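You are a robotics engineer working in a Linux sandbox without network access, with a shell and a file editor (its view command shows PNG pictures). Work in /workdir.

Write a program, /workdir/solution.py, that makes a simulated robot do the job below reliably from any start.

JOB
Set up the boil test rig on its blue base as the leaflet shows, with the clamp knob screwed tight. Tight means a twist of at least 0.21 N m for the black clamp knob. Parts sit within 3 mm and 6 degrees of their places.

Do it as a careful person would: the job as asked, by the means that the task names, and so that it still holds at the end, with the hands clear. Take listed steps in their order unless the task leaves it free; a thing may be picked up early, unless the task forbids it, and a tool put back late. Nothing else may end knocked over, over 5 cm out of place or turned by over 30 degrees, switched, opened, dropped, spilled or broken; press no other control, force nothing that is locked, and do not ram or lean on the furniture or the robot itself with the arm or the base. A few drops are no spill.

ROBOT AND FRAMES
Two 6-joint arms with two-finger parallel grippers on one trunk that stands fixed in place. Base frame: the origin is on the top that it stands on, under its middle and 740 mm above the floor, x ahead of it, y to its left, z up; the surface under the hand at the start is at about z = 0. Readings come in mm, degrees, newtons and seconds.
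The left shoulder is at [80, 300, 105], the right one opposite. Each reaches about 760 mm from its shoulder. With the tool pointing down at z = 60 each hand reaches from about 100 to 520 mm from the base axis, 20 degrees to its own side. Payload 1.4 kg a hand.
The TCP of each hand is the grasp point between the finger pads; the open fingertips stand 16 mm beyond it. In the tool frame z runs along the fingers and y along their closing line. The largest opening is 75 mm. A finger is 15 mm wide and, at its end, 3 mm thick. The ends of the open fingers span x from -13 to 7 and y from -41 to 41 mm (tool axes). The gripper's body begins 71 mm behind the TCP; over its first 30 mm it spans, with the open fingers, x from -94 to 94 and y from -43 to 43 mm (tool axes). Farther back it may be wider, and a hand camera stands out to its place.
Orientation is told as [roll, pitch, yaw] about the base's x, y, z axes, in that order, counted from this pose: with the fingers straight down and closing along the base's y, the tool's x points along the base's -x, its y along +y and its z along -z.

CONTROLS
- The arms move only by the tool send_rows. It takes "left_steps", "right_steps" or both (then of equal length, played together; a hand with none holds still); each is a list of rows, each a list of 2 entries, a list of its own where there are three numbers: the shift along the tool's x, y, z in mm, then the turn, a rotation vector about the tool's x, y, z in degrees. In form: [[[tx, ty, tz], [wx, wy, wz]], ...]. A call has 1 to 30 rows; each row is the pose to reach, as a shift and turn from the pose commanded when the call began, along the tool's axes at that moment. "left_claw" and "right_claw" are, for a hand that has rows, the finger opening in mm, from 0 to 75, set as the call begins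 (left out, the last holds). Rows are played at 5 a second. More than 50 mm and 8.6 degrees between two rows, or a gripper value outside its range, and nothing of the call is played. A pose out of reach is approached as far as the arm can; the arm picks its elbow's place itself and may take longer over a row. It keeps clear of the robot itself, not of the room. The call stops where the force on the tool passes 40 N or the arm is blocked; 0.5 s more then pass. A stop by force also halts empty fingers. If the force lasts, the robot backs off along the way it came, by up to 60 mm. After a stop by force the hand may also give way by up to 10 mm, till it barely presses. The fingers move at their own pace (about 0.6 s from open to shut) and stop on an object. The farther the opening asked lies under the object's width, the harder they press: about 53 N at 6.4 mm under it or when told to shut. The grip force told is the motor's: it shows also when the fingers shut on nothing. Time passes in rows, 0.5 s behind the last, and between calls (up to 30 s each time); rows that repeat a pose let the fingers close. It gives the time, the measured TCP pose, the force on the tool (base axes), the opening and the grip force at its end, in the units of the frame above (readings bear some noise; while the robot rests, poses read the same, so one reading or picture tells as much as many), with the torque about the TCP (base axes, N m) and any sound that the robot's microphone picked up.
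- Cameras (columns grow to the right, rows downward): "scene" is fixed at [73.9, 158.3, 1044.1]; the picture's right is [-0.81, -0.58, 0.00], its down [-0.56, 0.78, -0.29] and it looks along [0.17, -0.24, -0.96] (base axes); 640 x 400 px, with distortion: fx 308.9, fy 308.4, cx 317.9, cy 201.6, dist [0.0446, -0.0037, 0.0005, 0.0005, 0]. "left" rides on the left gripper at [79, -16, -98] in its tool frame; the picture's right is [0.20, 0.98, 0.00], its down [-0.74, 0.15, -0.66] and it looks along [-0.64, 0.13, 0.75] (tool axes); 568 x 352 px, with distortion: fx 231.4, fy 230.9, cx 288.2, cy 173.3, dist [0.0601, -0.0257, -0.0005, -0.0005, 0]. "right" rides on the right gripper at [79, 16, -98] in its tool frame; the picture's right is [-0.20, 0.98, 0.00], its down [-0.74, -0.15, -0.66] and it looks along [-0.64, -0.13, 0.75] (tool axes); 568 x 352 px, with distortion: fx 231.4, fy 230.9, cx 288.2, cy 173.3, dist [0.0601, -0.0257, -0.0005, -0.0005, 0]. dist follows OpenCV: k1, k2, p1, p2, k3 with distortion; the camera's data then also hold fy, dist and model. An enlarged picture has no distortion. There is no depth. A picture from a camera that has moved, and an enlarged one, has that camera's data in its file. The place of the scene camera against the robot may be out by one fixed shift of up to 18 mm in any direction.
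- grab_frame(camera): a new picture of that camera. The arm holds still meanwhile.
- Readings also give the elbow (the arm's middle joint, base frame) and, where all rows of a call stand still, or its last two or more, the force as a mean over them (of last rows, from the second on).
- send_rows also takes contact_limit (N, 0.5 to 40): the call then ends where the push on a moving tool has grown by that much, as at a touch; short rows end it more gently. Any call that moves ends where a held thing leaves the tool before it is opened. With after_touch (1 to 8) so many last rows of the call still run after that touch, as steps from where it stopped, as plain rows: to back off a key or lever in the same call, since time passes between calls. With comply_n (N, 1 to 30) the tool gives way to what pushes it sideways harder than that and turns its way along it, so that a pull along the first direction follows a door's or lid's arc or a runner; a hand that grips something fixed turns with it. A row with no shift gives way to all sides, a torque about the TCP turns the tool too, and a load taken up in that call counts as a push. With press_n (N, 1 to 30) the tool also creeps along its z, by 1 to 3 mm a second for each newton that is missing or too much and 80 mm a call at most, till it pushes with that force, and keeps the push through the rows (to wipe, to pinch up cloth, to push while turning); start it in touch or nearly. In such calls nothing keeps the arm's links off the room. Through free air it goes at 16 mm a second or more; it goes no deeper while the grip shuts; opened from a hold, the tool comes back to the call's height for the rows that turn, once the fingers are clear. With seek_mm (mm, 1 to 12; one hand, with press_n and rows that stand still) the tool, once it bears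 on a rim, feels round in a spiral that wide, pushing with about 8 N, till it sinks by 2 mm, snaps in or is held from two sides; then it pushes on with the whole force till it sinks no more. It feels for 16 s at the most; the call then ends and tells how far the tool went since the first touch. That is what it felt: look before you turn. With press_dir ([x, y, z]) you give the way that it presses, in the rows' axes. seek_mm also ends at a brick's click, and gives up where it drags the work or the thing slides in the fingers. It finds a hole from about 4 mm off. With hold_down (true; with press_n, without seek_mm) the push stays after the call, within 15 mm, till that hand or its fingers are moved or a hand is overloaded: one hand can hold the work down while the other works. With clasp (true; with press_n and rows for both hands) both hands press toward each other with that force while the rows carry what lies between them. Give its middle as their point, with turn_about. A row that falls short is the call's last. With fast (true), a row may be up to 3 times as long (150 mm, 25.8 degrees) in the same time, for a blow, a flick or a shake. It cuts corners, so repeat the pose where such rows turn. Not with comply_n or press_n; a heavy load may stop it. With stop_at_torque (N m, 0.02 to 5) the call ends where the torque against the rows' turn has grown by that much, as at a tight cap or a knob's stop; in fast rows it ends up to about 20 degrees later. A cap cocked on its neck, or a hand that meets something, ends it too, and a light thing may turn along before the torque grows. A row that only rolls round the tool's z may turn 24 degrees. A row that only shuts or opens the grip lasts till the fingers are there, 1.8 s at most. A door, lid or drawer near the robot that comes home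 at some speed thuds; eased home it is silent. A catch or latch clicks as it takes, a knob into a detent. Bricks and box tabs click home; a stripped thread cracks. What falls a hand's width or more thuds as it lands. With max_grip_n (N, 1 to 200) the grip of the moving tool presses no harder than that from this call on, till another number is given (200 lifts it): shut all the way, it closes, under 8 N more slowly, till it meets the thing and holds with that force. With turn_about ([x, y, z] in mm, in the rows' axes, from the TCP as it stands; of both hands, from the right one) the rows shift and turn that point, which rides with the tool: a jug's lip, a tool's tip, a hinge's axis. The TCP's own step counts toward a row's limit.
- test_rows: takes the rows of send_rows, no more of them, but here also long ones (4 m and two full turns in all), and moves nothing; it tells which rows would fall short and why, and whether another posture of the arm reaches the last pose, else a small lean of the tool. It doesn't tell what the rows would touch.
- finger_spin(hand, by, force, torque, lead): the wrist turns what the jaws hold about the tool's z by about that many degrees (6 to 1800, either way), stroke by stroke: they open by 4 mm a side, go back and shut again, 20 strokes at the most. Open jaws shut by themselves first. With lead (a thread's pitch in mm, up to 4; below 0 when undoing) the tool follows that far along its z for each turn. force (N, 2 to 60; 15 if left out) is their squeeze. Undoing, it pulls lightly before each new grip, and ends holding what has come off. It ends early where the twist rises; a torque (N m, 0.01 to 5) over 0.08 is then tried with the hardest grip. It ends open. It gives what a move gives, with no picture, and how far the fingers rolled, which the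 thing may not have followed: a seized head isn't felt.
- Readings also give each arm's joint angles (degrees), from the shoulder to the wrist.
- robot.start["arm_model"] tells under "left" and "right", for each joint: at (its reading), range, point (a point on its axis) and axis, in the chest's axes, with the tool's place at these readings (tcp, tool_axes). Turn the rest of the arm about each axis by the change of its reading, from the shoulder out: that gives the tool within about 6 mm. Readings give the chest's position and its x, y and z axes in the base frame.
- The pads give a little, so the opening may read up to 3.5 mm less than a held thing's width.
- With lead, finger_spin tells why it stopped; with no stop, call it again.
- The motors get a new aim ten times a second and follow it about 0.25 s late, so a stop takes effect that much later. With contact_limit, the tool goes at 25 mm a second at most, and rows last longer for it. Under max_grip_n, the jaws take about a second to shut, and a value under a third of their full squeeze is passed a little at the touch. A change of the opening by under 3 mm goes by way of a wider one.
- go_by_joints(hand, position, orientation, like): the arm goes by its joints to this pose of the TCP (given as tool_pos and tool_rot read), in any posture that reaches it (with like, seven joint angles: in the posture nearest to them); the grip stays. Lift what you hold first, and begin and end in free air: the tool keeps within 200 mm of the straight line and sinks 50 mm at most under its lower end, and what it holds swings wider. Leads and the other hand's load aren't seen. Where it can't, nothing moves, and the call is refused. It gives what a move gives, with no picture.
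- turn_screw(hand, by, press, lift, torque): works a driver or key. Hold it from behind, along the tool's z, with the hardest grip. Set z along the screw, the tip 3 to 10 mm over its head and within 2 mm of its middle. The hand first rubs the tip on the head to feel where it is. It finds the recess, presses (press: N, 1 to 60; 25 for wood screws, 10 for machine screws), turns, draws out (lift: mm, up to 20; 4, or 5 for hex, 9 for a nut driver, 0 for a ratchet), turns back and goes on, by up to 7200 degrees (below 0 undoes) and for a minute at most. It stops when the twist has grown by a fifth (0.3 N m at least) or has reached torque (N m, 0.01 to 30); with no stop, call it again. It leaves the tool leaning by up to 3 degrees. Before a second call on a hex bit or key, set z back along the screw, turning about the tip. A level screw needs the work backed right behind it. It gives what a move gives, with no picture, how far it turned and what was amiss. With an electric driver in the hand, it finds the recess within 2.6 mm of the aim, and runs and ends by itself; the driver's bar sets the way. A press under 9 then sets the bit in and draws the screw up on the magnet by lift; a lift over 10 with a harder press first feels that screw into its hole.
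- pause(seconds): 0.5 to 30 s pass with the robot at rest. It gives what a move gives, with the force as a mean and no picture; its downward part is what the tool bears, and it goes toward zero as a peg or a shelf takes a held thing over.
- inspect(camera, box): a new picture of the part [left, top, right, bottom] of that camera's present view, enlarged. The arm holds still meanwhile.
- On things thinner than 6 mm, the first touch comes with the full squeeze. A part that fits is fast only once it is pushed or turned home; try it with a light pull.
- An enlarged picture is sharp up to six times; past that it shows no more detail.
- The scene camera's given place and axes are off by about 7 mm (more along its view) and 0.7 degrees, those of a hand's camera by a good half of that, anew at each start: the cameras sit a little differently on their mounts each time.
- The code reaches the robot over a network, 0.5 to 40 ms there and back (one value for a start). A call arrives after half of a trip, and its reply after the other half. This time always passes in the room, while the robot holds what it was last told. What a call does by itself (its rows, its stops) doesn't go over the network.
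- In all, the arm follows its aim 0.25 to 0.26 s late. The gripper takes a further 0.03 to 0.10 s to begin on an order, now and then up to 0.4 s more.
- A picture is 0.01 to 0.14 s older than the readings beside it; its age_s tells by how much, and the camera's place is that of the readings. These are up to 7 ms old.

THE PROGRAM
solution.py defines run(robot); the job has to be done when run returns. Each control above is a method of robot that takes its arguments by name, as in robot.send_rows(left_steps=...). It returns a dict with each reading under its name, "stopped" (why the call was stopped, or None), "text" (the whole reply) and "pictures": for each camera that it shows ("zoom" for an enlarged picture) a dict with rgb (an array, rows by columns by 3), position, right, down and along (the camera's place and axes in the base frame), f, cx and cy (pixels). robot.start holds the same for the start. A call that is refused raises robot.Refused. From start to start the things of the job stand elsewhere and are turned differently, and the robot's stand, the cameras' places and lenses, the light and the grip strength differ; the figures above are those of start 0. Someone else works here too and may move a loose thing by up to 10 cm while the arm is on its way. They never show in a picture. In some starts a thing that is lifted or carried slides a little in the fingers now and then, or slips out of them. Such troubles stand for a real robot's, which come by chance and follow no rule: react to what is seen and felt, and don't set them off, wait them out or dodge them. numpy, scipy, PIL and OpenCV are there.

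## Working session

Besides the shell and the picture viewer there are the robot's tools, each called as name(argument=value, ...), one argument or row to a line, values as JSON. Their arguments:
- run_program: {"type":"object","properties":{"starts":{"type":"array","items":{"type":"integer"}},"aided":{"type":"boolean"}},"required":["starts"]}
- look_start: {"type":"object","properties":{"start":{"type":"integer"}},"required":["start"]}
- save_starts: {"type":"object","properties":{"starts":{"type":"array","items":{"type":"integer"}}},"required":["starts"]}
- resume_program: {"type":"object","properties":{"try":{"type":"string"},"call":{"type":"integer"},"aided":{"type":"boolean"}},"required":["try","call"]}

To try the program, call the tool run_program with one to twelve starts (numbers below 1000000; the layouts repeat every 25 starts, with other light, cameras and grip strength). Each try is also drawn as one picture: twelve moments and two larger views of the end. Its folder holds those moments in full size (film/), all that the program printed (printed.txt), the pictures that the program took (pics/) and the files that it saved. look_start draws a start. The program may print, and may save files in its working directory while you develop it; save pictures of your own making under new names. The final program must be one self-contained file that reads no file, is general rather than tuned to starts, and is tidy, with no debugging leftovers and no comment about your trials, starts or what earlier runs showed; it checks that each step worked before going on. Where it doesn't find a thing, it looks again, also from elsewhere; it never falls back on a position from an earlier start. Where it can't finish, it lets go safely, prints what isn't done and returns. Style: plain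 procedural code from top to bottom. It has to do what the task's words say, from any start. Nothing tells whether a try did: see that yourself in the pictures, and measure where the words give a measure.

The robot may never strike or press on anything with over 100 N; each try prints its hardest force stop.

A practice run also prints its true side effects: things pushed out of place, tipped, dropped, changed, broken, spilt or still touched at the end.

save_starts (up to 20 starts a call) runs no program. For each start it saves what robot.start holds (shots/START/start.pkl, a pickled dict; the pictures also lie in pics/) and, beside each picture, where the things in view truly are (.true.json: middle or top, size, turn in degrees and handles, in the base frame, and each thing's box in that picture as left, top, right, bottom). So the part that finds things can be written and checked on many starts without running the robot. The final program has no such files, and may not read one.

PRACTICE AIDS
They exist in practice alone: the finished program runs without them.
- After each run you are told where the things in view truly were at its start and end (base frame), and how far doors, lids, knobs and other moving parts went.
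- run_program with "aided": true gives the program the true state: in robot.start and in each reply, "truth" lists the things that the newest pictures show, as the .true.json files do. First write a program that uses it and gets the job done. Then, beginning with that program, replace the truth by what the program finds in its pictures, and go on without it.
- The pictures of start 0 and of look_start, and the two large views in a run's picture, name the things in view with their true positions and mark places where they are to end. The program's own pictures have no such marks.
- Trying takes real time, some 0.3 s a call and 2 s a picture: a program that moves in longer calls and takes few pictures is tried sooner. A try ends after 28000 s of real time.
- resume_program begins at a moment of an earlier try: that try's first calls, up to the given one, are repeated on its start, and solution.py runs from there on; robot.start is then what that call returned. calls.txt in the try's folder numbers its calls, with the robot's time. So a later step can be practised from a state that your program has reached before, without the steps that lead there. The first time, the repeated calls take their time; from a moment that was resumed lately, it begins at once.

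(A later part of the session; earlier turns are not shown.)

```bash
cd /workdir; cat src/f_motion.py src/i_plan.py
```

```text
# ---------------------------------------------------------------- moving the arms
# The readings are off by what calibration finds: the joints' offsets and their sag, a shift and tilt of the whole
# arm, and the camera's seat. Plans are made in true postures and turned into read ones to be played.

OFFSETS, SAG, FOOT_SEAT, CAMERA_SEAT = slice(0, 6), slice(6, 12), slice(12, 18), slice(18, 24)
USUAL_ERROR = np.array([0.0] * 6 + [0, 0.04, 0.12, 0.3, 0.65, 0] + [0.0] * 12)
ERROR_SPREAD = np.array([0.4, 0.6, 0.8, 3.5, 2, 3] + [0.001, 0.03, 0.05, 0.2, 0.3, 0.001]
                        + [20, 12, 8, 1, 1.5, 1] + [4.0] * 3 + [0.4] * 3)
JOINT_PLAY = np.array([0, 0.16, 0, 0, 0.12, 0])
STICTION = np.array([0.05, 0.12, 0.14, 0.65, 0.5, 0.5])
NARROW = 10.0


def joint_errors(error, q):
    frames = chain(np.eye(4), q)
    screws = joint_screws(frames)
    load = weight_torques(frames, screws)
    return error[OFFSETS] + error[SAG] * load + JOINT_PLAY * np.tanh(load / 0.05) + np.linalg.inv(screws) @ error[FOOT_SEAT]


def true_tool(arm, error, q):
    return chain(arm.foot, q + joint_errors(error, q))[-1]


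def read_joints(job, arm):
    return joint_reading(arm.hand, job.reading)


def tool_pose(job, arm):
    return true_tool(arm, arm.error, read_joints(job, arm))


def posture(job, arm):
    q = read_joints(job, arm)
    return q + joint_errors(arm.error, q)


def as_read(arm, q):
    """The readings at which the arm truly has these postures."""
    goal = chain(arm.foot, q)[-1]
    read = solve_joints(arm.foot @ nudge(arm.error[FOOT_SEAT], np.zeros(3)), goal) - arm.error[OFFSETS]
    for _ in range(3):
        read = np.clip(read, LOWEST - 4, HIGHEST + 4)
        read = solve_joints(arm.foot, goal @ inverse(true_tool(arm, arm.error, read)) @ chain(arm.foot, read)[-1])
    return np.clip(read, LOWEST - 4, HIGHEST + 4)


def room_of(arm, q):
    """The joint room of postures, in truth and as the robot reads them; less near the robot itself and where it once fell short."""
    read = as_read(arm, q)
    room = np.min([joint_room(q), joint_room(read), (own_clearance(arm, q) - 2) / 1.5]
                  + [(sweep(q, barred) - 35) / 4 for barred in arm.barred], 0)
    return np.where(sweep(read + joint_errors(arm.error, read), q) < 2, room, -9)


def opening_of(job, arm):
    return job.reading[arm.hand + "_grip_width"]


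def play(job, arm, aims, claw=None):
    """Send the joints through the aims; tells whether they got through without a stop."""
    options = {} if claw is None else {arm.hand + "_claw": float(np.clip(claw, 0, WIDEST))}
    aims = np.clip(aims, LOWEST - 1.5, HIGHEST + 1.5)
    aims = np.vstack([np.linspace(arm.aim, aims[0], 2 + int(sweep(arm.aim, aims[0]) / 25))[1:-1], aims])
    for first in range(0, len(aims), 30):
        part = aims[first:first + 30]
        poses = chain(FOOT[arm.hand], np.vstack([arm.aim, part]))[-1]
        rows = [[step[:3, 3].tolist(), rotvec_of(step[:3, :3]).tolist()] for step in inverse(poses[0]) @ poses[1:]]
        job.reading = job.robot.send_rows(**{arm.hand + "_steps": rows}, **options)
        job.stopped = job.reading["stopped"]
        if job.stopped or "short by" in job.reading["text"]:
            job.reading = job.robot.pause(seconds=0.6)
            arm.aim, arm.way, arm.slack = read_joints(job, arm), np.zeros(6), np.zeros(6)
            arm.barred += [] if job.stopped else [posture(job, arm)]
            return False
        arm.aim = part[-1]
    return True


def paced(arm, postures, mm, degrees):
    """Pick aims from a fine run of postures, starting and ending gently, and slowly where the readings' error changes fast."""
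    q = as_read(arm, postures)
    poses = chain(np.eye(4), q)[-1]
    turns = np.linalg.norm(rotvec_of(poses[1:, :3, :3] @ np.swapaxes(poses[:-1, :3, :3], 1, 2)), axis=1)
    shifts = np.linalg.norm(np.diff(poses[:, :3, 3], axis=0), axis=1)
    joints, errors = (np.abs(np.diff(values, axis=0)).max(1) for values in (q, postures - q))
    cost = np.cumsum(np.max([shifts / mm, turns / degrees, joints / 9, np.minimum(errors, 1) / 0.6], 0))
    shares = np.cumsum([0.45] + [1.0] * math.ceil(cost[-1] - 0.8) + [0.35])
    return q[[*np.minimum(np.searchsorted(cost, shares / shares[-1] * cost[-1]) + 1, len(q) - 1)[:-1], -1]]


def tool_groups(arm, opening):
    """The balls that ride on the tool, with those of what it holds."""
    load = [np.column_stack([apply(arm.hold, arm.load.kind.skin), np.full(len(arm.load.kind.skin), 3.0)])] if arm.load else []
    return hand_balls(arm, opening) + load


def transit_stack(job, arm):
    other = other_arm(job, arm)
    load = moved(tool_pose(job, other) @ other.hold, other.load.kind.blocks) if other.load else []
    return stacked(supports(job) + obstacles(job) + arm_blocks(other, posture(job, other), opening_of(job, other)) + load)


def anchor(job, arm):
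    """Rows only add up, so the robot's aim can stray from the one kept here; this sets it anew."""
    T = chain(FOOT[arm.hand], arm.aim)[-1]
    angles = Rotation.from_matrix(T[:3, :3] @ TOOL_DOWN).as_euler("xyz", degrees=True)
    try:
        job.reading = job.robot.go_by_joints(hand=arm.hand, position=T[:3, 3].tolist(), orientation=angles.tolist(),
                                             like=job.reading[arm.hand + "_joint angles"])
    except job.robot.Refused:
        arm.aim = read_joints(job, arm)


def forget(job, thing, place, news):
    """The thing is gone; the search for it is to begin at this place."""
    job.things.remove(thing)
    job.last_place = place
    raise Trouble(f"the {thing.kind.name} {news}")


def lose_load(job, arm):
    thing, arm.load = arm.load, None
    forget(job, thing, apply(tool_pose(job, arm), PINCH) * (1, 1, 0), "slipped out of the fingers")


def check_hold(job, arm):
    if arm.load and opening_of(job, arm) < arm.held_width - 3:
        lose_load(job, arm)


def travel(job, arm, goal, claw=None):
    """Go to a posture through free air, above all that may lie loose."""
    groups = tool_groups(arm, max(opening_of(job, arm), claw or 0))
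    route = find_path(job, arm, posture(job, arm), goal, groups, transit_stack(job, arm))
    fine = np.vstack([np.linspace(a, b, 3 + int(sweep(a, b) / 2)) for a, b in zip(route, route[1:])])
    aims = paced(arm, fine, *((30, 6) if arm.load else (40, 7.2)))
    done = play(job, arm, np.vstack([aims, aims[-1]]), claw)
    check_hold(job, arm)
    if not done or sweep(read_joints(job, arm), aims[-1]) > 45:
        arm.aim = read_joints(job, arm)
        raise Trouble(f"the {arm.hand} arm did not get through")
    arm.way = np.clip((route[-1] - route[-2]) / (2 * STICTION), -1, 1)
    if sweep(read_joints(job, arm), arm.aim) > 7.5:
        anchor(job, arm)


def go_home(job, arm):
    if sweep(posture(job, arm), arm.home) > 40:
        travel(job, arm, arm.home)


def follow(job, arm, path):
    """Move the aim as the joints change along a run of true postures; it keeps its lead, and leaps the stiction of a joint that turns back."""
    aims, aim = [], arm.aim
    for change in np.diff(as_read(arm, path), axis=0):
        way = np.clip(arm.way + change / (0.5 * STICTION), -1, 1)
        aim, arm.way = aim + change + STICTION * (way - arm.way), way
        aims.append(aim)
    return play(job, arm, np.array(aims))


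def trace(job, arm, poses):
    """Move the tool as from the first of these poses through the others, wherever it is held to now."""
    return follow(job, arm, solve_joints(arm.foot, np.array(poses)))


def glide(job, arm, T, step=20.0):
    """Steer the tool straight to a true pose, by at most so many millimetres a row.

    A wrist joint that would turn back by only a little stays put; the three big joints then bring the pinch,
    or the foot of what is held, to its place.
    """
    now, point = tool_pose(job, arm), apply(arm.hold, arm.load.kind.foot) if arm.load else PINCH
    shares = np.linspace(0, 1, 1 + max(1, math.ceil(max(np.divide(gap(now, T), (step, min(step / 2.5, 5)))))))
    path = solve_joints(arm.foot, np.array([between(now, T, share) for share in shares]))
    move = path[-1] - path[0]
    spared = np.where((move * arm.way <= 0) & (np.abs(move) < 1.1 * STICTION) & (np.arange(6) > 2), -move, 0)
    slopes = (apply(chain(arm.foot, path[-1] + 0.01 * np.eye(6))[-1], point) - apply(T, point)).T / 0.01
    spared[:3] = -np.linalg.solve(slopes[:, :3], slopes @ spared)
    return follow(job, arm, path + shares[:, None] * spared)


def relax(job, arm):
    """Bring the aim back to the lead that it had in free air, so that the hand presses on nothing."""
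    play(job, arm, (read_joints(job, arm) + arm.slack)[None])


def set_claw(job, arm, opening):
    play(job, arm, np.array([arm.aim] * 2), opening)


# ---------------------------------------------------------------- choosing holds
# A part is taken and set down along an upright line. Where no one hold serves both its place and its seat, it is
# set down on the bench another way round and taken again.

LEANS = np.arange(-180, 180, 7.5)
TAKE_GAP, RELEASE_GAP = 13.0, 6.0
BENCH_RISES = np.array([45.0, 25, 12, 0])
REGRIP_COST = 4.0


def holds_of(arm, kind):
    """All ways to hold a kind: the tool's pose in the part's frame, the width between the pads, and a cost."""
    if arm.hand not in kind.holds:
        found = []
        for point, way, width, merit in kind.grips:
            axes = np.array([tool_axes(way, lean) for lean in LEANS])
            tools = pose(point - axes @ PINCH, axes)
            fingers, palm = (clearance(apply(tools, balls[:, :3]), balls[:, 3], stacked(kind.blocks), 8) for balls in hand_balls(arm, width + 4))
            found += [(tool, width, -merit) for tool in tools[(fingers > 0.3) & (palm > 6)]]
        kind.holds[arm.hand] = Record(**dict(zip(("tools", "widths", "costs"), map(np.array, zip(*found)))))
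    return kind.holds[arm.hand]


def upward(tools):
    """The way that is nearest to straight up and lies along the pads."""
    closing = tools[..., :3, 1]
    return unit(Z - closing[..., 2:] * closing)


def strain(arm, q, opening, stacks):
    """How awkward and how tight these postures are: nothing at best, endless where they cannot be had."""
    fingers, palm = hand_balls(arm, opening)
    under, around = (arm_clearance(arm, q, [fingers, palm + [0, 0, 0, 2]], stack, enough) for stack, enough in zip(stacks, (3, 6)))
    room = room_of(arm, q)
    cost = (np.interp(room, (0.5, 4, 8, 16), (9, 3, 1, 0)) + np.interp(under, (-1, 1, 3), (6, 0.8, 0))
            + np.interp(around, (0, 2, 6), (6, 1.5, 0)) + np.interp(wrist_reach(q), (80, 170), (1.5, 0))
            + np.interp(np.abs(q[:, 4]), (45, 75), (0, 1.5)))
    return np.where((room > 0.5) & (under > -1) & (around > 0), cost, np.inf)


def ways_at(job, arm, thing, holds, T, rises=BENCH_RISES, spread=TAKE_GAP, drop=0, slant=0.5, stroke=0):
    """For each hold, the best way to have the thing at T or at a pose just like it: cost, tool pose, and the rise left over.

    A round thing may be asked to turn clockwise from there by so many degrees of stroke.
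    """
    other = other_arm(job, arm)
    around = obstacles(job, thing) + arm_blocks(other, other.home, NARROW) + (moved(T, thing.kind.blocks) if spread == TAKE_GAP else [])
    stacks = stacked(supports(job)), stacked(around)
    tools = T @ thing.kind.same[:, None] @ holds.tools
    costs, left = np.full(tools.shape[:2], np.inf), np.zeros(tools.shape[:2])
    upright = (np.abs(tools[..., 2, 1]) < slant) & (tools[..., 2, 2] < 0.1)
    for width in np.unique(holds.widths):
        i, k = np.nonzero(upright & (holds.widths == width))
        q = solve_joints(arm.foot, shifted(tools[i, k, None], rises[:, None] * upward(tools[i, k, None])))
        camera = apply(tools[i, k], arm.given_mount[:3, 3])[:, 2]
        near = (joint_room(q[:, rises >= drop]) > 0.5).all(1) & (camera + drop > 20)
        if near.any():
            i, k, q = i[near], k[near], q[near]
            along = strain(arm, q.reshape(-1, 6), min(width + spread, WIDEST), stacks).reshape(len(q), -1)
            worst = np.maximum.accumulate(along, 1) + np.where(rises <= drop, 0.08 * rises.clip(0), np.inf)
            lean = np.degrees(np.arctan2(-tools[i, k, 2, 0], -tools[i, k, 2, 2]))
            costs[i, k] = worst.min(1) + np.abs(lean - 22) / 60 + 3 * np.abs(tools[i, k, 2, 1])
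            left[i, k] = rises[worst.argmin(1)]
    costs = np.max([np.roll(costs, k, 0) for k in range(1 + stroke * ROUND // 360)], 0)
    best = costs.argmin(0), np.arange(len(holds.widths))
    return Record(costs=costs[best], tools=tools[best], left=left[best])


def receiver(job, step):
    return next(thing for thing in job.things if thing.seated and thing.kind is step.onto)


def place_of(job, step):
    """Where the step's part belongs for now; till it is clamped, the pot ring droops with all that it bears."""
    if step.kind not in (POT, LID, BUNG):
        return job.base.pose @ step.place
    level = job.base.pose @ PLACES[POT_RING]
    ring = next(thing for thing in job.mounted if thing.kind is POT_RING)
    droop = rotvec_of((inverse(level) @ ring.pose)[:3, :3]) * Y
    return level @ pose(R=turn(droop)) @ inverse(PLACES[POT_RING]) @ step.place


def seat_of(job, step):
    """Where the step's part goes in the thing that takes it; within the play that it has there, toward its true place."""
    on, place = receiver(job, step).pose @ step.seat, place_of(job, step)
    way = (place[:3, 3] - on[:3, 3]) * [1, 1, 0]
    return pose(on[:3, 3] + unit(way) * min(norm(way), 0.6), place[:3, :3])


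def ways_to_seat(job, arm, thing, holds, step):
    """As ways_at, along the whole way in; a hold far to the side of what goes in is of no use here."""
    rises = np.unique(np.r_[0:step.drop + 1:4, 8:step.entry + 10:16, step.entry + 26])[::-1].astype(float)
    ways = ways_at(job, arm, thing, holds, seat_of(job, step), rises, RELEASE_GAP, step.drop)
    ways.costs[np.linalg.norm(apply(holds.tools, PINCH)[:, :2], axis=1) > 60] = np.inf
    return ways


def free_places(job, thing, turns):
    """The thing in these turns on level bench, at a few spots that have room around them."""
    kind, stack, spots = thing.kind, stacked(obstacles(job, thing)), bench_spots(job)
    liking = clearance(spots[:, None], [0.0], stack, kind.radius + 45) - np.abs(spots[:, 0] - 270) / 5 - np.abs(spots[:, 1]) / 8
    liking += job.dice.uniform(0, 6 * job.setbacks, len(spots)) - 100 * (np.abs(beyond(job, spots, BOARD).max(1)) < 25)
    places = []
    for _ in range(8):
        spot = spots[liking.argmax()]
        liking -= 1000 * (np.linalg.norm(spots - spot, axis=1) < 100)
        poses = settled(job, kind, pose(spot - turns @ kind.middle, turns), spot + 1e5 * Z)
        skins = apply(poses, kind.skin)
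        places += list(poses[(np.ptp(ground_height(job, skins), axis=1) < 0.5) & (clearance(skins, [0.0], stack, 20) > 14)])
    return places


def rate_stops(job, thing, onward):
    """Poses at which to let the thing go on the bench, each with what it costs to go on from there, cheapest first.

    It may be let go tilted, to tip into its rest: a little if it can lie on its side, steeply if it is flat and upside down.
    """
    kind, stops = thing.kind, []
    tips = [(12, 0)] if 90 in kind.rests else [(40, 0), (58, 0), (58, 18), (58, 36)] if thing.pose[2, 2] < 0 else []
    axes = [heading(h) for h in range(0, 360, 30 if len(kind.same) >= ROUND else 90)]
    for T in free_places(job, thing, kind.lies[::4][kind.lies[::4, 2, 2] > -0.1]) if kind is not SCREEN else []:
        cost = min((ways_at(job, arm, thing, holds_of(arm, kind), T, slant=0.1).costs + holds_of(arm, kind).costs + costs).min()
                   for arm, costs in onward.items())
        cost = REGRIP_COST + min(cost, 25 + abs(T[1, 3]) / 100 + job.dice.uniform(0, 3))
        stops.append((cost, T))
        for angle, rise in tips:
            tilted = np.array([T @ pose(R=turn(axis * angle)) for axis in axes if abs(T[2, :3] @ axis) < 0.1])
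            stops += [(cost + 1 + (angle + 2 * rise) / 24, S) for S in shifted(settled(job, kind, tilted, T[:3, 3] + 1e5 * Z), rise * Z)]
    return sorted(stops, key=lambda stop: stop[0])


def best_stop(job, arm, thing, holds, limit=np.inf):
    """The cheapest of the rated stops that one of the holds can reach, if under the limit: cost, hold and tool pose."""
    best = limit, None, None
    for cost, T in job.stops:
        if cost + holds.costs.min(initial=np.inf) < best[0]:
            ways = ways_at(job, arm, thing, holds, T, slant=0.1)
            totals = cost + holds.costs + ways.costs
            if totals.min() < best[0]:
                best = totals.min(), totals.argmin(), ways.tools[totals.argmin()]
    return best


def plan_take(job, thing, step, in_place):
    """The arm, the tool's pose and the width with which to take the thing, on to its seat or to a stop on the bench.

    In place, it is at its seat already and only has to be set right.
    """
    options, onward, best = [], {}, Record(cost=np.inf)
    for arm in job.arms.values():
        holds = holds_of(arm, thing.kind)
        taking = ways_at(job, arm, thing, holds, thing.pose)
        onward[arm] = np.zeros(len(holds.costs)) if in_place else ways_to_seat(job, arm, thing, holds, step).costs
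        taking.costs += job.dice.uniform(0, min(job.setbacks, 5) / 2, len(taking.costs))
        able = np.isfinite(taking.costs)
        options.append((arm, taking.tools[able], onward[arm][able],
                        Record(tools=holds.tools[able], widths=holds.widths[able], costs=(holds.costs + taking.costs)[able])))
    for arm, tools, seating, holds in options:
        for tool, width, cost in zip(tools, holds.widths, holds.costs + seating):
            if cost < best.cost:
                best = Record(arm=arm, tool=tool, width=width, cost=cost, direct=True, in_place=in_place)
    job.stops = rate_stops(job, thing, onward) if best.cost > 2.5 * REGRIP_COST and not in_place else []
    for arm, tools, _, holds in options:
        cost, k, _ = best_stop(job, arm, thing, holds, best.cost)
        if k is not None:
            best = Record(arm=arm, tool=tools[k], width=holds.widths[k], cost=cost, direct=False, in_place=False)
    if best.cost == np.inf:
        raise Trouble(f"there is no way to take the {thing.kind.name}")
    return best
```

```bash
cd /workdir; cat src/g_view.py src/h_survey.py
```

```text
# ---------------------------------------------------------------- taking pictures

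def camera_pose(arm, error, q):
    return true_tool(arm, error, q) @ arm.given_mount @ nudge(error[CAMERA_SEAT], np.zeros(3))


def look(job, arm, points=None):
    """A picture from this hand's camera, enlarged to the points if any are given."""
    q, size = read_joints(job, arm), arm.lens["size"]
    C = camera_pose(arm, arm.error, q)
    middle, half = size / 2, size / 2
    if points is not None:
        flat = (project(arm.lens, apply(inverse(C), points)) - arm.lens["centre"]).clip(-size, size) / arm.lens["f"]
        uv = flat * (1 + arm.bulge * (flat ** 2).sum(1, keepdims=True).clip(0, 0.6)) * arm.lens["f"] + arm.lens["centre"]
        half = np.clip((np.ptp(uv, axis=0) / size).max(), 1 / 5.5, 1) * size / 2
        middle = np.clip((uv.min(0) + uv.max(0)) / 2, half, size - half)
    frame = [int(round(v)) for v in (*(middle - half), *(middle + half))]
    pic = picture_of(job.robot.inspect(camera=arm.hand, box=frame)["pictures"]["zoom"])
    return {**pic, "pose": C, "joints": q, "arm": arm, "grippers": grippers_of(job)}


def grippers_of(job):
    return [(gripper_mesh(opening_of(job, arm)), tool_pose(job, arm)) for arm in job.arms.values()]


def corners_around(centre, half):
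    return np.array(centre) + np.array(half) * [(x, y, z) for x in (-1, 1) for y in (-1, 1) for z in (-1, 1)]


def outlooks(job, arm, middle):
    """Postures from all around that have the point in the picture beyond the fingertips, with the camera's pose in each."""
    side, slant, distance, roll, u, v = job.dice.uniform((0, 3, 170, 0, -35, -32), (360, 70, 560, 360, 35, -3), (30000, 6)).T
    R = spin(Z, side) @ spin(X, 180 - slant) @ spin(Z, roll)
    C = pose(middle - distance[:, None] * R[:, :, 2], R @ spin(X, v) @ spin(Y, u))
    T = C @ inverse(arm.given_mount)
    q = solve_joints(arm.foot, T)
    keep = (joint_room(q) > 9) & (np.abs(q[:, 4]) < 62) & (wrist_reach(q) > LEAST_WRIST_REACH + 45) & (T[:, 2, 3] > 95) & (C[:, 0, 3] > 20)
    return q[keep], C[keep]


def in_the_open(lens, points):
    """Which points lie in the picture and clear of the nearly shut fingers?"""
    u, v = np.moveaxis(project(lens, points) - lens["centre"], -1, 0) / lens["f"]
    return in_frame(lens, points, 14) & ((v < -0.2) | (np.abs(u) > 0.3 + 0.75 * v))


def blocked(eye, points, blocks):
    """Which lines of sight from the eye to the points pass through a block, or close by it?"""
    hit, rays = np.zeros(len(points), bool), (points - eye).astype(np.float32).T
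    for P, half, _ in blocks:
        start, ways = (eye - P[:3, 3]) @ P[:3, :3], P[:3, :3].T.astype(np.float32) @ rays + 1e-6
        a, b = ((side * (half + 2) - start).astype(np.float32)[:, None] / ways for side in (-1, 1))
        hit |= np.maximum(np.minimum(a, b).max(0), 0) < np.minimum(np.maximum(a, b).min(0), 1)
    return hit


def best_views(job, arms, points, liking, without=None, keep_off=(), margin=MARGIN, checks=40):
    """Free postures that show the points, as (arm, posture), best first; liking rates postures and eyes."""
    rated = []
    for arm in arms:
        q, C = outlooks(job, arm, points.mean(0))
        if not len(q):
            continue
        shown = in_the_open(arm.lens, (points - C[:, None, :3, 3]) @ C[:, :3, :3]).mean(1)
        score = 6 * shown + liking(arm, q, C[:, :3, 3]) - sweep(q, posture(job, arm)) / 1500
        best = np.argsort(-score)[:600]
        other = other_arm(job, arm)
        rest = arm_blocks(other, other.home if len(arms) > 1 else posture(job, other), opening_of(job, other))
        room = arm_clearance(arm, q[best], hand_balls(arm, NARROW), stacked([OVER_LOOSE_PARTS, *obstacles(job), *rest, *keep_off]), margin)
        for k in best[(room >= margin) & (room_of(arm, q[best]) > 3)][:checks]:
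            hiding = obstacles(job, without) + rest + arm_blocks(arm, q[k])[4:]
            rated.append((score[k] - 6 * blocked(C[k, :3, 3], points, hiding).mean(), arm, q[k]))
    return [(arm, q) for _, arm, q in sorted(rated, key=lambda entry: -entry[0])]


def take_view(job, views, clear_other=True):
    """Go to the first of the views that there is a way to; gives the arm."""
    for arm, q in views[:4]:
        try:
            if clear_other:
                go_home(job, other_arm(job, arm))
            if sweep(q, posture(job, arm)) > 20:
                travel(job, arm, q, NARROW)
            return arm
        except Trouble:
            continue
    raise Trouble("no place to look from")


def elevation(ways):
    return np.degrees(np.arcsin(unit(ways)[..., 2]))


def from_above(pic, middle, half, scale):
    """The level square around middle as the camera would see it looking straight down, at scale mm a pixel."""
    eye, steps = pic["pose"][:3, 3], np.arange(-int(half / scale), int(half / scale) + 1) * scale
    spots = middle + np.stack(np.meshgrid(steps, -steps, [0]), -1)[:, :, 0]
    seen = apply(inverse(pic["pose"]), spots)
    return {"tone": sample(pic["tone"], project(pic, seen)), "shown": in_frame(pic, seen, 1), "spots": spots, "scale": scale,
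            "pose": pose(eye, np.diag([1.0, -1, -1])), "f": (eye - middle)[2] / scale, "centre": (eye - spots[0, 0])[:2] * [1, -1] / scale}


def sights_of(job, pics, *without):
    """What fit_pose needs of pictures: also the things that may stand in the way."""
    blockers = [(thing.kind.shape, thing.pose) for thing in job.things if thing not in without]
    return [(pic, pic["pose"], blockers + pic["grippers"]) for pic in pics]


def slid(pic, T, middle, pixels):
    """The pose swung about the camera so that its middle moves by these pixels."""
    seen = apply(inverse(pic["pose"]) @ T, middle)
    swing = np.degrees(np.cross(unit(seen), unit(seen + np.append(pixels, 0) * seen[2] / pic["f"])))
    return turned(T, pic["pose"][:3, :3] @ swing, pic["pose"][:3, 3])


# ---------------------------------------------------------------- the blue base and calibration

BOARD_TOP = 9.0
# Straight ahead of the shoulder, pointing down, the fingertips lie within millimetres of their reading.
WORK_POSTURES = np.array([(0, 25, -16, 81, 0, 0), (0, -2, 30, 62, 0, 0)], float)


def fit_base(pics, T, pixels):
    """The base's pose near T as these pictures from one place show it."""
    sights = [(pic, pic["pose"], pic["grippers"]) for pic in pics]
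    shifts = [best_shifts(pics[0], BASE, [inverse(pics[0]["pose"]) @ T], pixels, shrink)[0][1] for shrink in (2, 4)]
    fits = [fit_pose(BASE.shape, slid(pics[0], T, BASE.middle, shift), sights[:1], held_by(15, 4), (14, 8, 4, 2.5), 500) for shift in shifts]
    best = max(fits, key=lambda fit: fit.share)
    fine = fit_pose(BENCH, best.pose, sights, held_by(15, 4), (6, 3.5, 2), 1200)
    return Record(pose=fine.pose, share=best.share, told=fine.told)


def spot_base(pic):
    """Look for a blue plate of the right size on a ground of another colour; gives its pose or None."""
    top = from_above(pic, np.array([370, 0, BOARD_TOP + 14]), 620, 6.0)
    blue, shown = top["tone"][..., 2] - top["tone"][..., 0], top["shown"] & (np.abs(top["spots"][..., 0] - 370) < 330)
    blue[~shown] = np.median(blue[shown])
    u, v = np.meshgrid(np.arange(-150, 151, 6), np.arange(150, -151, -6))
    guesses = []
    for yaw in range(0, 180, 12):
        c, s = heading(yaw)[:2]
        out = np.maximum(np.abs(c * u + s * v) - 67, np.abs(c * v - s * u) - 100)
        inside, around = out < 0, (out > 0) & (out < 28)
        score = cv2.filter2D(blue, -1, (inside / inside.sum() - around / around.sum()).astype(np.float32))
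        guesses.append((score.max(), *top["spots"].reshape(-1, 3)[score.argmax(), :2], yaw))
    fits = [fit_base([pic], pose((x, y, BOARD_TOP), turn(Z * (yaw + flip))), 14)
            for _, x, y, yaw in sorted(guesses)[-3:] for flip in (0, 90, 180, 270)]
    best = max(fits, key=lambda fit: fit.share)
    return best.pose if best.share > 0.56 else None


def add_sighting(job, pic, T, told):
    """Keep where a picture showed the base, and work out anew the arms' errors and the base's place."""
    doubt = np.linalg.inv(told + held_by(20, 5)) + np.diag([0.5] * 3 + [0.12] * 3) ** 2
    pic["arm"].sightings.append((pic["joints"], inverse(pic["pose"]) @ T, np.linalg.cholesky(np.linalg.inv(doubt)).T))
    arms = [arm for arm in job.arms.values() if arm.sightings]
    data = [[np.array(column) for column in zip(*arm.sightings)] for arm in arms]
    middle = BENCH["middle"]

    def misses(x):
        base, seen_off, usual_off = pose((*x[:2], BOARD_TOP), turn(Z * x[2])), [], []
        for arm, error, (q, seen, weight) in zip(arms, x[3:].reshape(len(arms), -1), data):
            off = inverse(camera_pose(arm, error, q) @ seen) @ base
            seen_off.append((weight @ np.hstack([apply(off, middle) - middle, rotvec_of(off[:, :3, :3])])[..., None])[..., 0])
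            tips_off = true_tool(arm, error, WORK_POSTURES) - chain(FOOT[arm.hand], WORK_POSTURES)[-1]
            usual_off += [(error - USUAL_ERROR) / ERROR_SPREAD, tips_off[:, :3, 3].ravel() / 4]
        return np.concatenate([np.vstack(seen_off).ravel()] + usual_off)

    x = np.concatenate([job.base.pose[:2, 3], [bearing(job.base.pose[:3, 0])], *(arm.error for arm in arms)])
    count = sum(len(arm.sightings) for arm in arms)
    for round_number in range(5):
        miss = misses(x)
        slopes = np.column_stack([misses(x + 0.01 * step) - miss for step in np.eye(len(x))]) / 0.01
        weight = np.ones(len(miss))
        if round_number > 1:
            weight[:6 * count] = np.repeat(1 / np.sqrt(1 + (miss[:6 * count].reshape(-1, 6) ** 2).mean(1) / 2), 6)
        x -= np.linalg.lstsq(slopes * weight[:, None], miss * weight, rcond=None)[0]
    job.bench = job.base.pose = pose((*x[:2], BOARD_TOP), turn(Z * x[2]))
    for arm, error in zip(arms, x[3:].reshape(len(arms), -1)):
        arm.error = error


def find_base(job):
    """Look over the bench from high up, from one place after another, till the blue base shows."""
    for x, y in ((320, 0), (320, 250), (320, -250), (200, 0), (450, 0)):
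        middle = np.array([x, y, 0.0])

        def liking(arm, q, eyes):
            lowest = np.minimum(eyes[:, 2], chain(arm.foot, q)[-1][:, 2, 3])
            return elevation(eyes - middle) / 30 - (lowest < 320) * 9 - (eyes[:, 0] > 330) * 9

        arm = take_view(job, best_views(job, list(job.arms.values()), corners_around(middle, (130, 280, 0)), liking, margin=40))
        T = spot_base(look(job, arm))
        if T is not None:
            job.bench = pose((*T[:2, 3], BOARD_TOP), turn(Z * bearing(T[:3, 0])))
            job.base = new_thing(job, BASE, job.bench)
            return arm
    raise Trouble("the blue base was not found")


def calibrate(job, arm, wanted=7):
    """See the base from postures as unlike as can be, first from safely high up."""
    for _ in range(2 * wanted):
        known = len(arm.sightings)
        if known >= wanted:
            return
        points = apply(job.base.pose, [(x, y, 5) for x in (-75, 75) for y in (-108, 108)] + [(*POST, 100), (*POST, 180)])

        def liking(_, q, eyes):
            ways, tips = eyes - points[:4].mean(0), chain(arm.foot, q)[-1][:, :3, 3]
            fresh = np.min([np.linalg.norm((q - seen) / (25, 25, 25, 25, 35, 70), axis=1) for seen in arm.visited] or [0], 0)
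            risky = (tips[:, 2] < (300 if known < 2 else 170)) | (tips[:, 0] > job.base.pose[0, 3] + 110) | (wrist_reach(q) < 160)
            return np.minimum(fresh, 3) * 0.6 - np.abs(np.linalg.norm(ways, axis=1) - 330) / 250 - (elevation(ways) < 32) * 3 - risky * 9

        take_view(job, best_views(job, [arm], points, liking, job.base, margin=40 if known < 2 else 22, checks=6))
        arm.visited.append(posture(job, arm))
        job.reading = job.robot.pause(seconds=2.0 if known < 3 else 0.5)
        pics = [look(job, arm, points.mean(0) + (1.6 if known < 2 else 1.15) * (points - points.mean(0))), look(job, arm)]
        fit = fit_base(pics, job.base.pose, pics[0]["f"] * (0.22 if known < 2 else 0.05))
        if fit.share > 0.56:
            add_sighting(job, pics[0], fit.pose, fit.told)
            job.wide_views += pics[1:] if known >= 2 else []
    if len(arm.sightings) < 4:
        raise Trouble(f"the {arm.hand} camera could not be calibrated")


def find_leaflet(job):
    """Try the sheet's outline all along the back of the board; unless it is found, all that strip is avoided."""
    sights, level = sights_of(job, job.wide_views), held_by((15, 15, 1), (0.3, 0.3, 2))
    starts = [job.base.pose @ pose((200, y, -BOARD_TOP)) for y in range(-300, 301, 30)]
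    best = max((fit_pose(LEAFLET.shape, T, sights, level, (16, 8, 3), 120) for T in starts), key=lambda fit: fit.evidence)
    if best.share > 0.48:
        job.leaflet = new_thing(job, LEAFLET, best.pose)


def new_thing(job, kind, T):
    job.things.append(Record(kind=kind, pose=T, held=False, seated=kind in (BASE, LEAFLET)))
    return job.things[-1]


def new_job(robot):
    arms = {}
    for hand, side in zip(HANDS, (1, -1)):
        shot, aim = robot.start["pictures"][hand], joint_reading(hand, robot.start)
        C = pose(shot["position"], Rotation.from_matrix(np.column_stack([shot["right"], shot["down"], shot["along"]])).as_matrix())
        arms[hand] = Record(hand=hand, aim=aim, way=np.zeros(6), slack=np.zeros(6), foot=FOOT[hand], error=USUAL_ERROR.copy(), sightings=[], visited=[],
                            given_mount=inverse(chain(FOOT[hand], aim)[-1]) @ C,
                            lens={key: picture_of(shot)[key] for key in ("f", "centre", "size")}, bulge=shot["dist"][0],
                            home=np.array([side * 5.0, -36, 12, 66, 0, 0]), barred=[], load=None, hold=None, rig=None)
        fingers, palm = hand_balls(arms[hand], WIDEST)
        arms[hand].hull = np.vstack([fingers[::3], palm[:-9], palm[-1] - [0, 0, 0, 6]]).astype(np.float32)
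    return Record(robot=robot, reading=robot.start, arms=arms, dice=np.random.default_rng(0), things=[], base=None, bench=None, leaflet=None, wide_views=[],
                  mounted=[], stopped=None, last_place=None, stops=[], direct=True, setbacks=0, leeway=1.0)


def park_arms(job):
    """Turn the arms' homes away from the rig."""
    for arm in job.arms.values():
        side = np.sign(arm.foot[1, 3])
        arm.home[0] = side * np.interp(side * job.base.pose[1, 3], (-60, 180), (0, 50))


def raise_hands(job):
    """Lean each arm back from where it stands, which lifts its hand, and then fold it."""
    for arm in job.arms.values():
        q = posture(job, arm)
        play(job, arm, paced(arm, np.linspace(q, q - [0, 22, 0, 0, 0, 0], 80), 40, 7))
        go_home(job, arm)


# ---------------------------------------------------------------- finding the loose parts

PLATE = BASE.blocks[0]


def beyond(job, points, flat):
    """How far the points lie outside the board or the plate, along its x and y."""
    return np.abs(apply(inverse((job.bench if flat is BOARD else job.base.pose) @ flat[0]), points)[..., :2]) - flat[1][:2]


def rim_of(flat):
    P, half, _ = flat
    return [(shifted(P, side * (half + 1) * axis - Z), half * (1 - axis) + 2 * axis - Z, 0.0) for axis in (X, Y) for side in (-1, 1)]


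def known_blocks(job, *without):
    """All that is accounted for; after a setback a part may have come to lie on the plate, so only its rim is."""
    if not job.setbacks:
        return obstacles(job, *without)
    return obstacles(job, job.base, *without) + moved(job.base.pose, BASE.blocks[1:] + rim_of(PLATE))


def ground_height(job, points):
    return sum(2 * flat[1][2] * np.clip(-0.3 - beyond(job, points, flat).max(-1) / 3, 0, 1) for flat in (BOARD, PLATE))


def settled(job, kind, T, eye):
    """The poses moved along the line of sight till the part touches what is under it."""
    for _ in range(2):
        skin, way = apply(T, kind.skin), eye - apply(T, kind.middle)
        T = shifted(T, way / way[..., 2:] * (ground_height(job, skin) - skin[..., 2]).max(-1, keepdims=True))
    return T


def leanings(job, spot, radius):
    """The turns by which a part at this spot may lean off the board's edge."""
    out, turns = beyond(job, spot, BOARD), [np.eye(3)]
    for k in np.flatnonzero((np.abs(out) < radius) & (out.max() < radius)):
        outward = job.bench[:3, k] * np.sign(apply(inverse(job.bench @ BOARD[0]), spot)[k])
        turns += [turn(np.cross(Z, outward) * angle) for angle in (8, 16, 25)]
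    return np.array(turns)


def colours_around(job, pic, middle):
    """Lines of sight on a grid around the point, and the colours that they meet, freed of the light's cast."""
    eye, steps = pic["pose"][:3, 3], np.linspace(-65, 65, 40)
    rays = middle - eye + np.stack(np.meshgrid(steps, steps), -1).reshape(-1, 2) @ pic["pose"][:3, :2].T
    rays = np.vstack([middle - eye, rays[in_frame(pic, rays @ pic["pose"][:3, :3])]])
    tones = sample(pic["tone"], project(pic, rays @ pic["pose"][:3, :3])[None])[0]
    colours = tones @ np.array([[1 / 3, 1, 0], [1 / 3, -1, 1], [1 / 3, 0, -1]])
    under = GROUND_COLOURS[np.round(ground_height(job, on_ground(eye, rays)) / 11).astype(int)]
    return Record(eye=eye, rays=rays, colours=colours - np.median(colours - under, 0))


def on_ground(eye, rays):
    return eye - unit(rays) * (eye[2] - 3) / np.minimum(unit(rays)[..., 2:], -0.1)


def colour_miss(kind, colours):
    return np.linalg.norm((colours - COLOURS[kind]) / ((0.4, 0.07, 0.11) + 0.14 * np.abs(COLOURS[kind])), axis=-1)


def colour_under(kind, T, grid):
    on = hidden(kind.shape, apply(inverse(T), grid.eye), apply(inverse(T), grid.eye + 2 * grid.rays))
    return np.median(grid.colours[on], 0) if on.any() else np.full(3, 9.0)


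def fit_lying(job, pic, kind, T):
    """Fit a part that lies on the bench."""
    C = pic["pose"]
    per_mm = pic["f"] / norm(apply(T, kind.middle) - C[:3, 3])
    pixels = per_mm * max(4, kind.radius / 7)
    for reach in ((pixels, pixels / 2), (pixels / 3, max(2.0, 0.7 * per_mm))):
        T = settled(job, kind, T, C[:3, 3])
        tilt = 8 if len(leanings(job, apply(T, kind.middle), kind.radius)) > 1 else 2
        back = np.kron(np.eye(2), T[:3, :3])
        fit = fit_pose(kind.shape, T, [(pic, C, [])], back.T @ held_by((6, 6, 1.5), (tilt, tilt, 8)) @ back, reach, 260)
        T = fit.pose
    return fit


def guesses_at(job, pic, kind, seed):
    """A few unlike poses near the seed at which the kind's edges match best."""
    eye, span = pic["pose"][:3, 3], kind.radius + 8
    turns = (leanings(job, seed, 1.6 * kind.radius)[:, None] @ kind.lies).reshape(-1, 3, 3)
    poses = settled(job, kind, pose(seed - turns @ kind.middle, turns), eye)
    top = from_above(pic, seed, 2.3 * span, max(kind.radius / 50, 0.5))
    scores, shifts = (np.array(column) for column in zip(*best_shifts(top, kind, inverse(top["pose"]) @ poses, span / top["scale"], 2)))
    poses = shifted(poses, shifts @ top["pose"][:3, :2].T * (eye - apply(poses, kind.middle))[:, 2:] / top["f"])
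    skins, guesses = apply(poses, kind.skin[::5]), []
    while len(guesses) < 6 and scores.max() > 0:
        guesses.append(poses[scores.argmax()])
        scores[np.linalg.norm(skins - skins[scores.argmax()], axis=2).mean(1) < 0.2 * kind.radius] = 0
    return guesses


def identify(job, pic, seed, kinds, guesses=()):
    """The fit, with its kind, that best accounts for the edges and colours at the seed; None if none does."""
    pic = with_clear_cells(job, pic)
    grid, fits = colours_around(job, pic, seed), []
    near = np.linalg.norm(grid.rays - grid.rays[0], axis=1) < 26
    for kind in kinds:
        if guesses or (colour_miss(kind, grid.colours[near]) < 2).sum() > 3:
            for T in [*guesses, *guesses_at(job, pic, kind, seed)]:
                if colour_miss(kind, colour_under(kind, T, grid)) < 4:
                    fit = fit_lying(job, pic, kind, T)
                    fit.kind, fit.miss = kind, colour_miss(kind, colour_under(kind, fit.pose, grid))
                    usual = abs(angle_between(fit.pose[:3, 2], Z) - angle_between(kind.lies[0][:, 2], Z)) < 40
                    fit.trust = (1 if usual else 0.8) / (1 + fit.miss ** 2 / 5)
                    fits.append(fit)
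    fits = [fit for fit in fits if fit.in_view > 0.4 and fit.trust * (fit.share - CHANCE) * fit.in_view ** 0.5 > 0.11]
    return max(fits, key=lambda fit: fit.trust * fit.evidence, default=None)


def on_show(job, pic, points, blocks):
    """Which points does the picture show, with neither the arms nor these blocks in the way?"""
    eye, arm, other = pic["pose"][:3, 3], pic["arm"], other_arm(job, pic["arm"])
    seen = in_frame(pic, apply(inverse(pic["pose"]), points), 0)
    shape, tool = pic["grippers"][HANDS.index(arm.hand)]
    seen[seen] = ~hidden(shape, apply(inverse(tool), eye), apply(inverse(tool), points[seen]))
    arms = arm_blocks(other, posture(job, other), opening_of(job, other)) + arm_blocks(arm, posture(job, arm))[4:]
    seen[seen] = ~blocked(eye, points[seen], blocks + arms)
    return seen


def with_clear_cells(job, pic):
    uv = np.stack(np.meshgrid(*(np.arange(0, size, CELL) for size in pic["size"]), indexing="ij"), -1) + (CELL - 1) / 2
    rays = np.concatenate([uv - pic["centre"], np.full(uv.shape[:2] + (1,), pic["f"])], -1) @ pic["pose"][:3, :3].T
    points = on_ground(pic["pose"][:3, 3], rays)
    clear = on_bench(job, points)
    clear[clear] = on_show(job, pic, points[clear], known_blocks(job) + moved(job.bench, rim_of(BOARD)))
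    return {**pic, "clear": cv2.erode(clear.astype(np.uint8), np.ones((2, 2))) > 0}


def on_bench(job, points):
    x, y, _ = np.moveaxis(points - job.bench[1, 3] * Y, -1, 0)
    return (x > -45) & (x < job.bench[0, 3] + 400) & (y > -575) & (y < 600)


def seeds_in(job, pic):
    """Places on the bench where sharp edges run several ways and nothing known accounts for them, strongest first."""
    eye = pic["pose"][:3, 3]
    top = from_above(with_clear_cells(job, pic), np.append(eye[:2], 14), min(1.6 * eye[2], 480), 1.5)
    shown = cv2.erode((top["shown"] & (elevation(eye - top["spots"]) > 32)).astype(np.uint8), np.ones((3, 3)))
    sharp = top["tone"] - cv2.GaussianBlur(top["tone"], (0, 0), 2.0)
    gx, gy = (cv2.Sobel(sharp, cv2.CV_32F, dx, 1 - dx, scale=0.25) for dx in (1, 0))
    xx, xy, yy = (gx * gx).sum(2), (gx * gy).sum(2), (gy * gy).sum(2)
    xx, xy, yy = [cv2.GaussianBlur(part * shown / (xx + yy + 0.07 ** 2), (0, 0), 8) for part in (xx, xy, yy)]
    crossing = (xx + yy - np.hypot(xx - yy, 2 * xy)) / 2
    peaks = (crossing == cv2.dilate(crossing, np.ones((21, 21)))) & (crossing > 0.055)
    return top["spots"][peaks][np.argsort(-crossing[peaks])]


def loose(job, kind=None):
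    return [thing for thing in job.things if not thing.seated and not thing.held and kind in (None, thing.kind)]


def scan(job, arm):
    """Take in anew all loose parts that this hand's camera shows; gives its picture."""
    wide = look(job, arm)
    eye = wide["pose"][:3, 3]
    stale = [thing for thing in loose(job) if thing.kind in COLOURS and elevation(eye - thing.pose[:3, 3]) > 40
             and on_show(job, wide, apply(thing.pose, 1.15 * thing.kind.skin), obstacles(job, thing)).all()]
    job.things = [thing for thing in job.things if thing not in stale]
    known, unnamed = len(job.things), []
    for seed in seeds_in(job, wide):
        if not blocked(eye, np.array([2 * seed - eye]), [b for t in job.things[known:] for b in moved(t.pose, t.kind.blocks)])[0]:
            fit = identify(job, look(job, arm, corners_around(seed, (100, 100, 0))), seed, COLOURS)
            if fit:
                new_thing(job, fit.kind, fit.pose)
            else:
                unnamed.append(2 * seed - eye)
    for thing in stale if unnamed else []:
        alone = all(norm(thing.pose[:3, 3] - other.pose[:3, 3]) > 20 for other in job.things[known:])
        if alone and blocked(eye, np.array(unnamed), moved(thing.pose, thing.kind.blocks)).any():
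            job.things.append(thing)
    return wide


def bench_spots(job):
    """A grid over the part of the table where loose things can lie within reach."""
    spots = np.array([(x, y, 15.0) for x in range(-10, 640, 25) for y in range(-525, 576, 25)]) + job.bench[1, 3] * Y
    spots[:, 2] = np.maximum(ground_height(job, spots) + 6, 15)
    near = np.min([np.linalg.norm(spots - foot[:3, 3], axis=1) for foot in FOOT.values()], 0) < 600
    return spots[near & (clearance(spots[:, None], [0.0], stacked(known_blocks(job, *loose(job))), 20) > 12)]


def survey(job, spots, done, side=0 * X):
    """Look over the spots, view by view, till done() holds; side tilts the choice of views to one side."""
    while len(spots) and not done():
        apart = np.linalg.norm(spots[:, None] - spots, axis=2)
        middle = spots[((apart < 150).sum(1) - np.linalg.norm(spots - job.base.pose[:3, 3], axis=1) / 12).argmax()]
        away = np.linalg.norm(spots - middle, axis=1)

        def liking(arm, q, eyes):
            ways = eyes - middle
            return np.minimum(elevation(ways), 72) / 12 - np.abs(np.linalg.norm(ways, axis=1) - 400) / 100 + 4 * unit(ways) @ side

        try:
            arm = take_view(job, best_views(job, list(job.arms.values()), job.dice.permutation(spots[away < 190])[:24], liking, checks=10))
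            pic = scan(job, arm)
            seen = on_show(job, pic, spots, obstacles(job, *loose(job))) & (elevation(pic["pose"][:3, 3] - spots) > 40)
        except Trouble:
            seen = away < 80
        spots = spots[~seen & (away > 45)]
```

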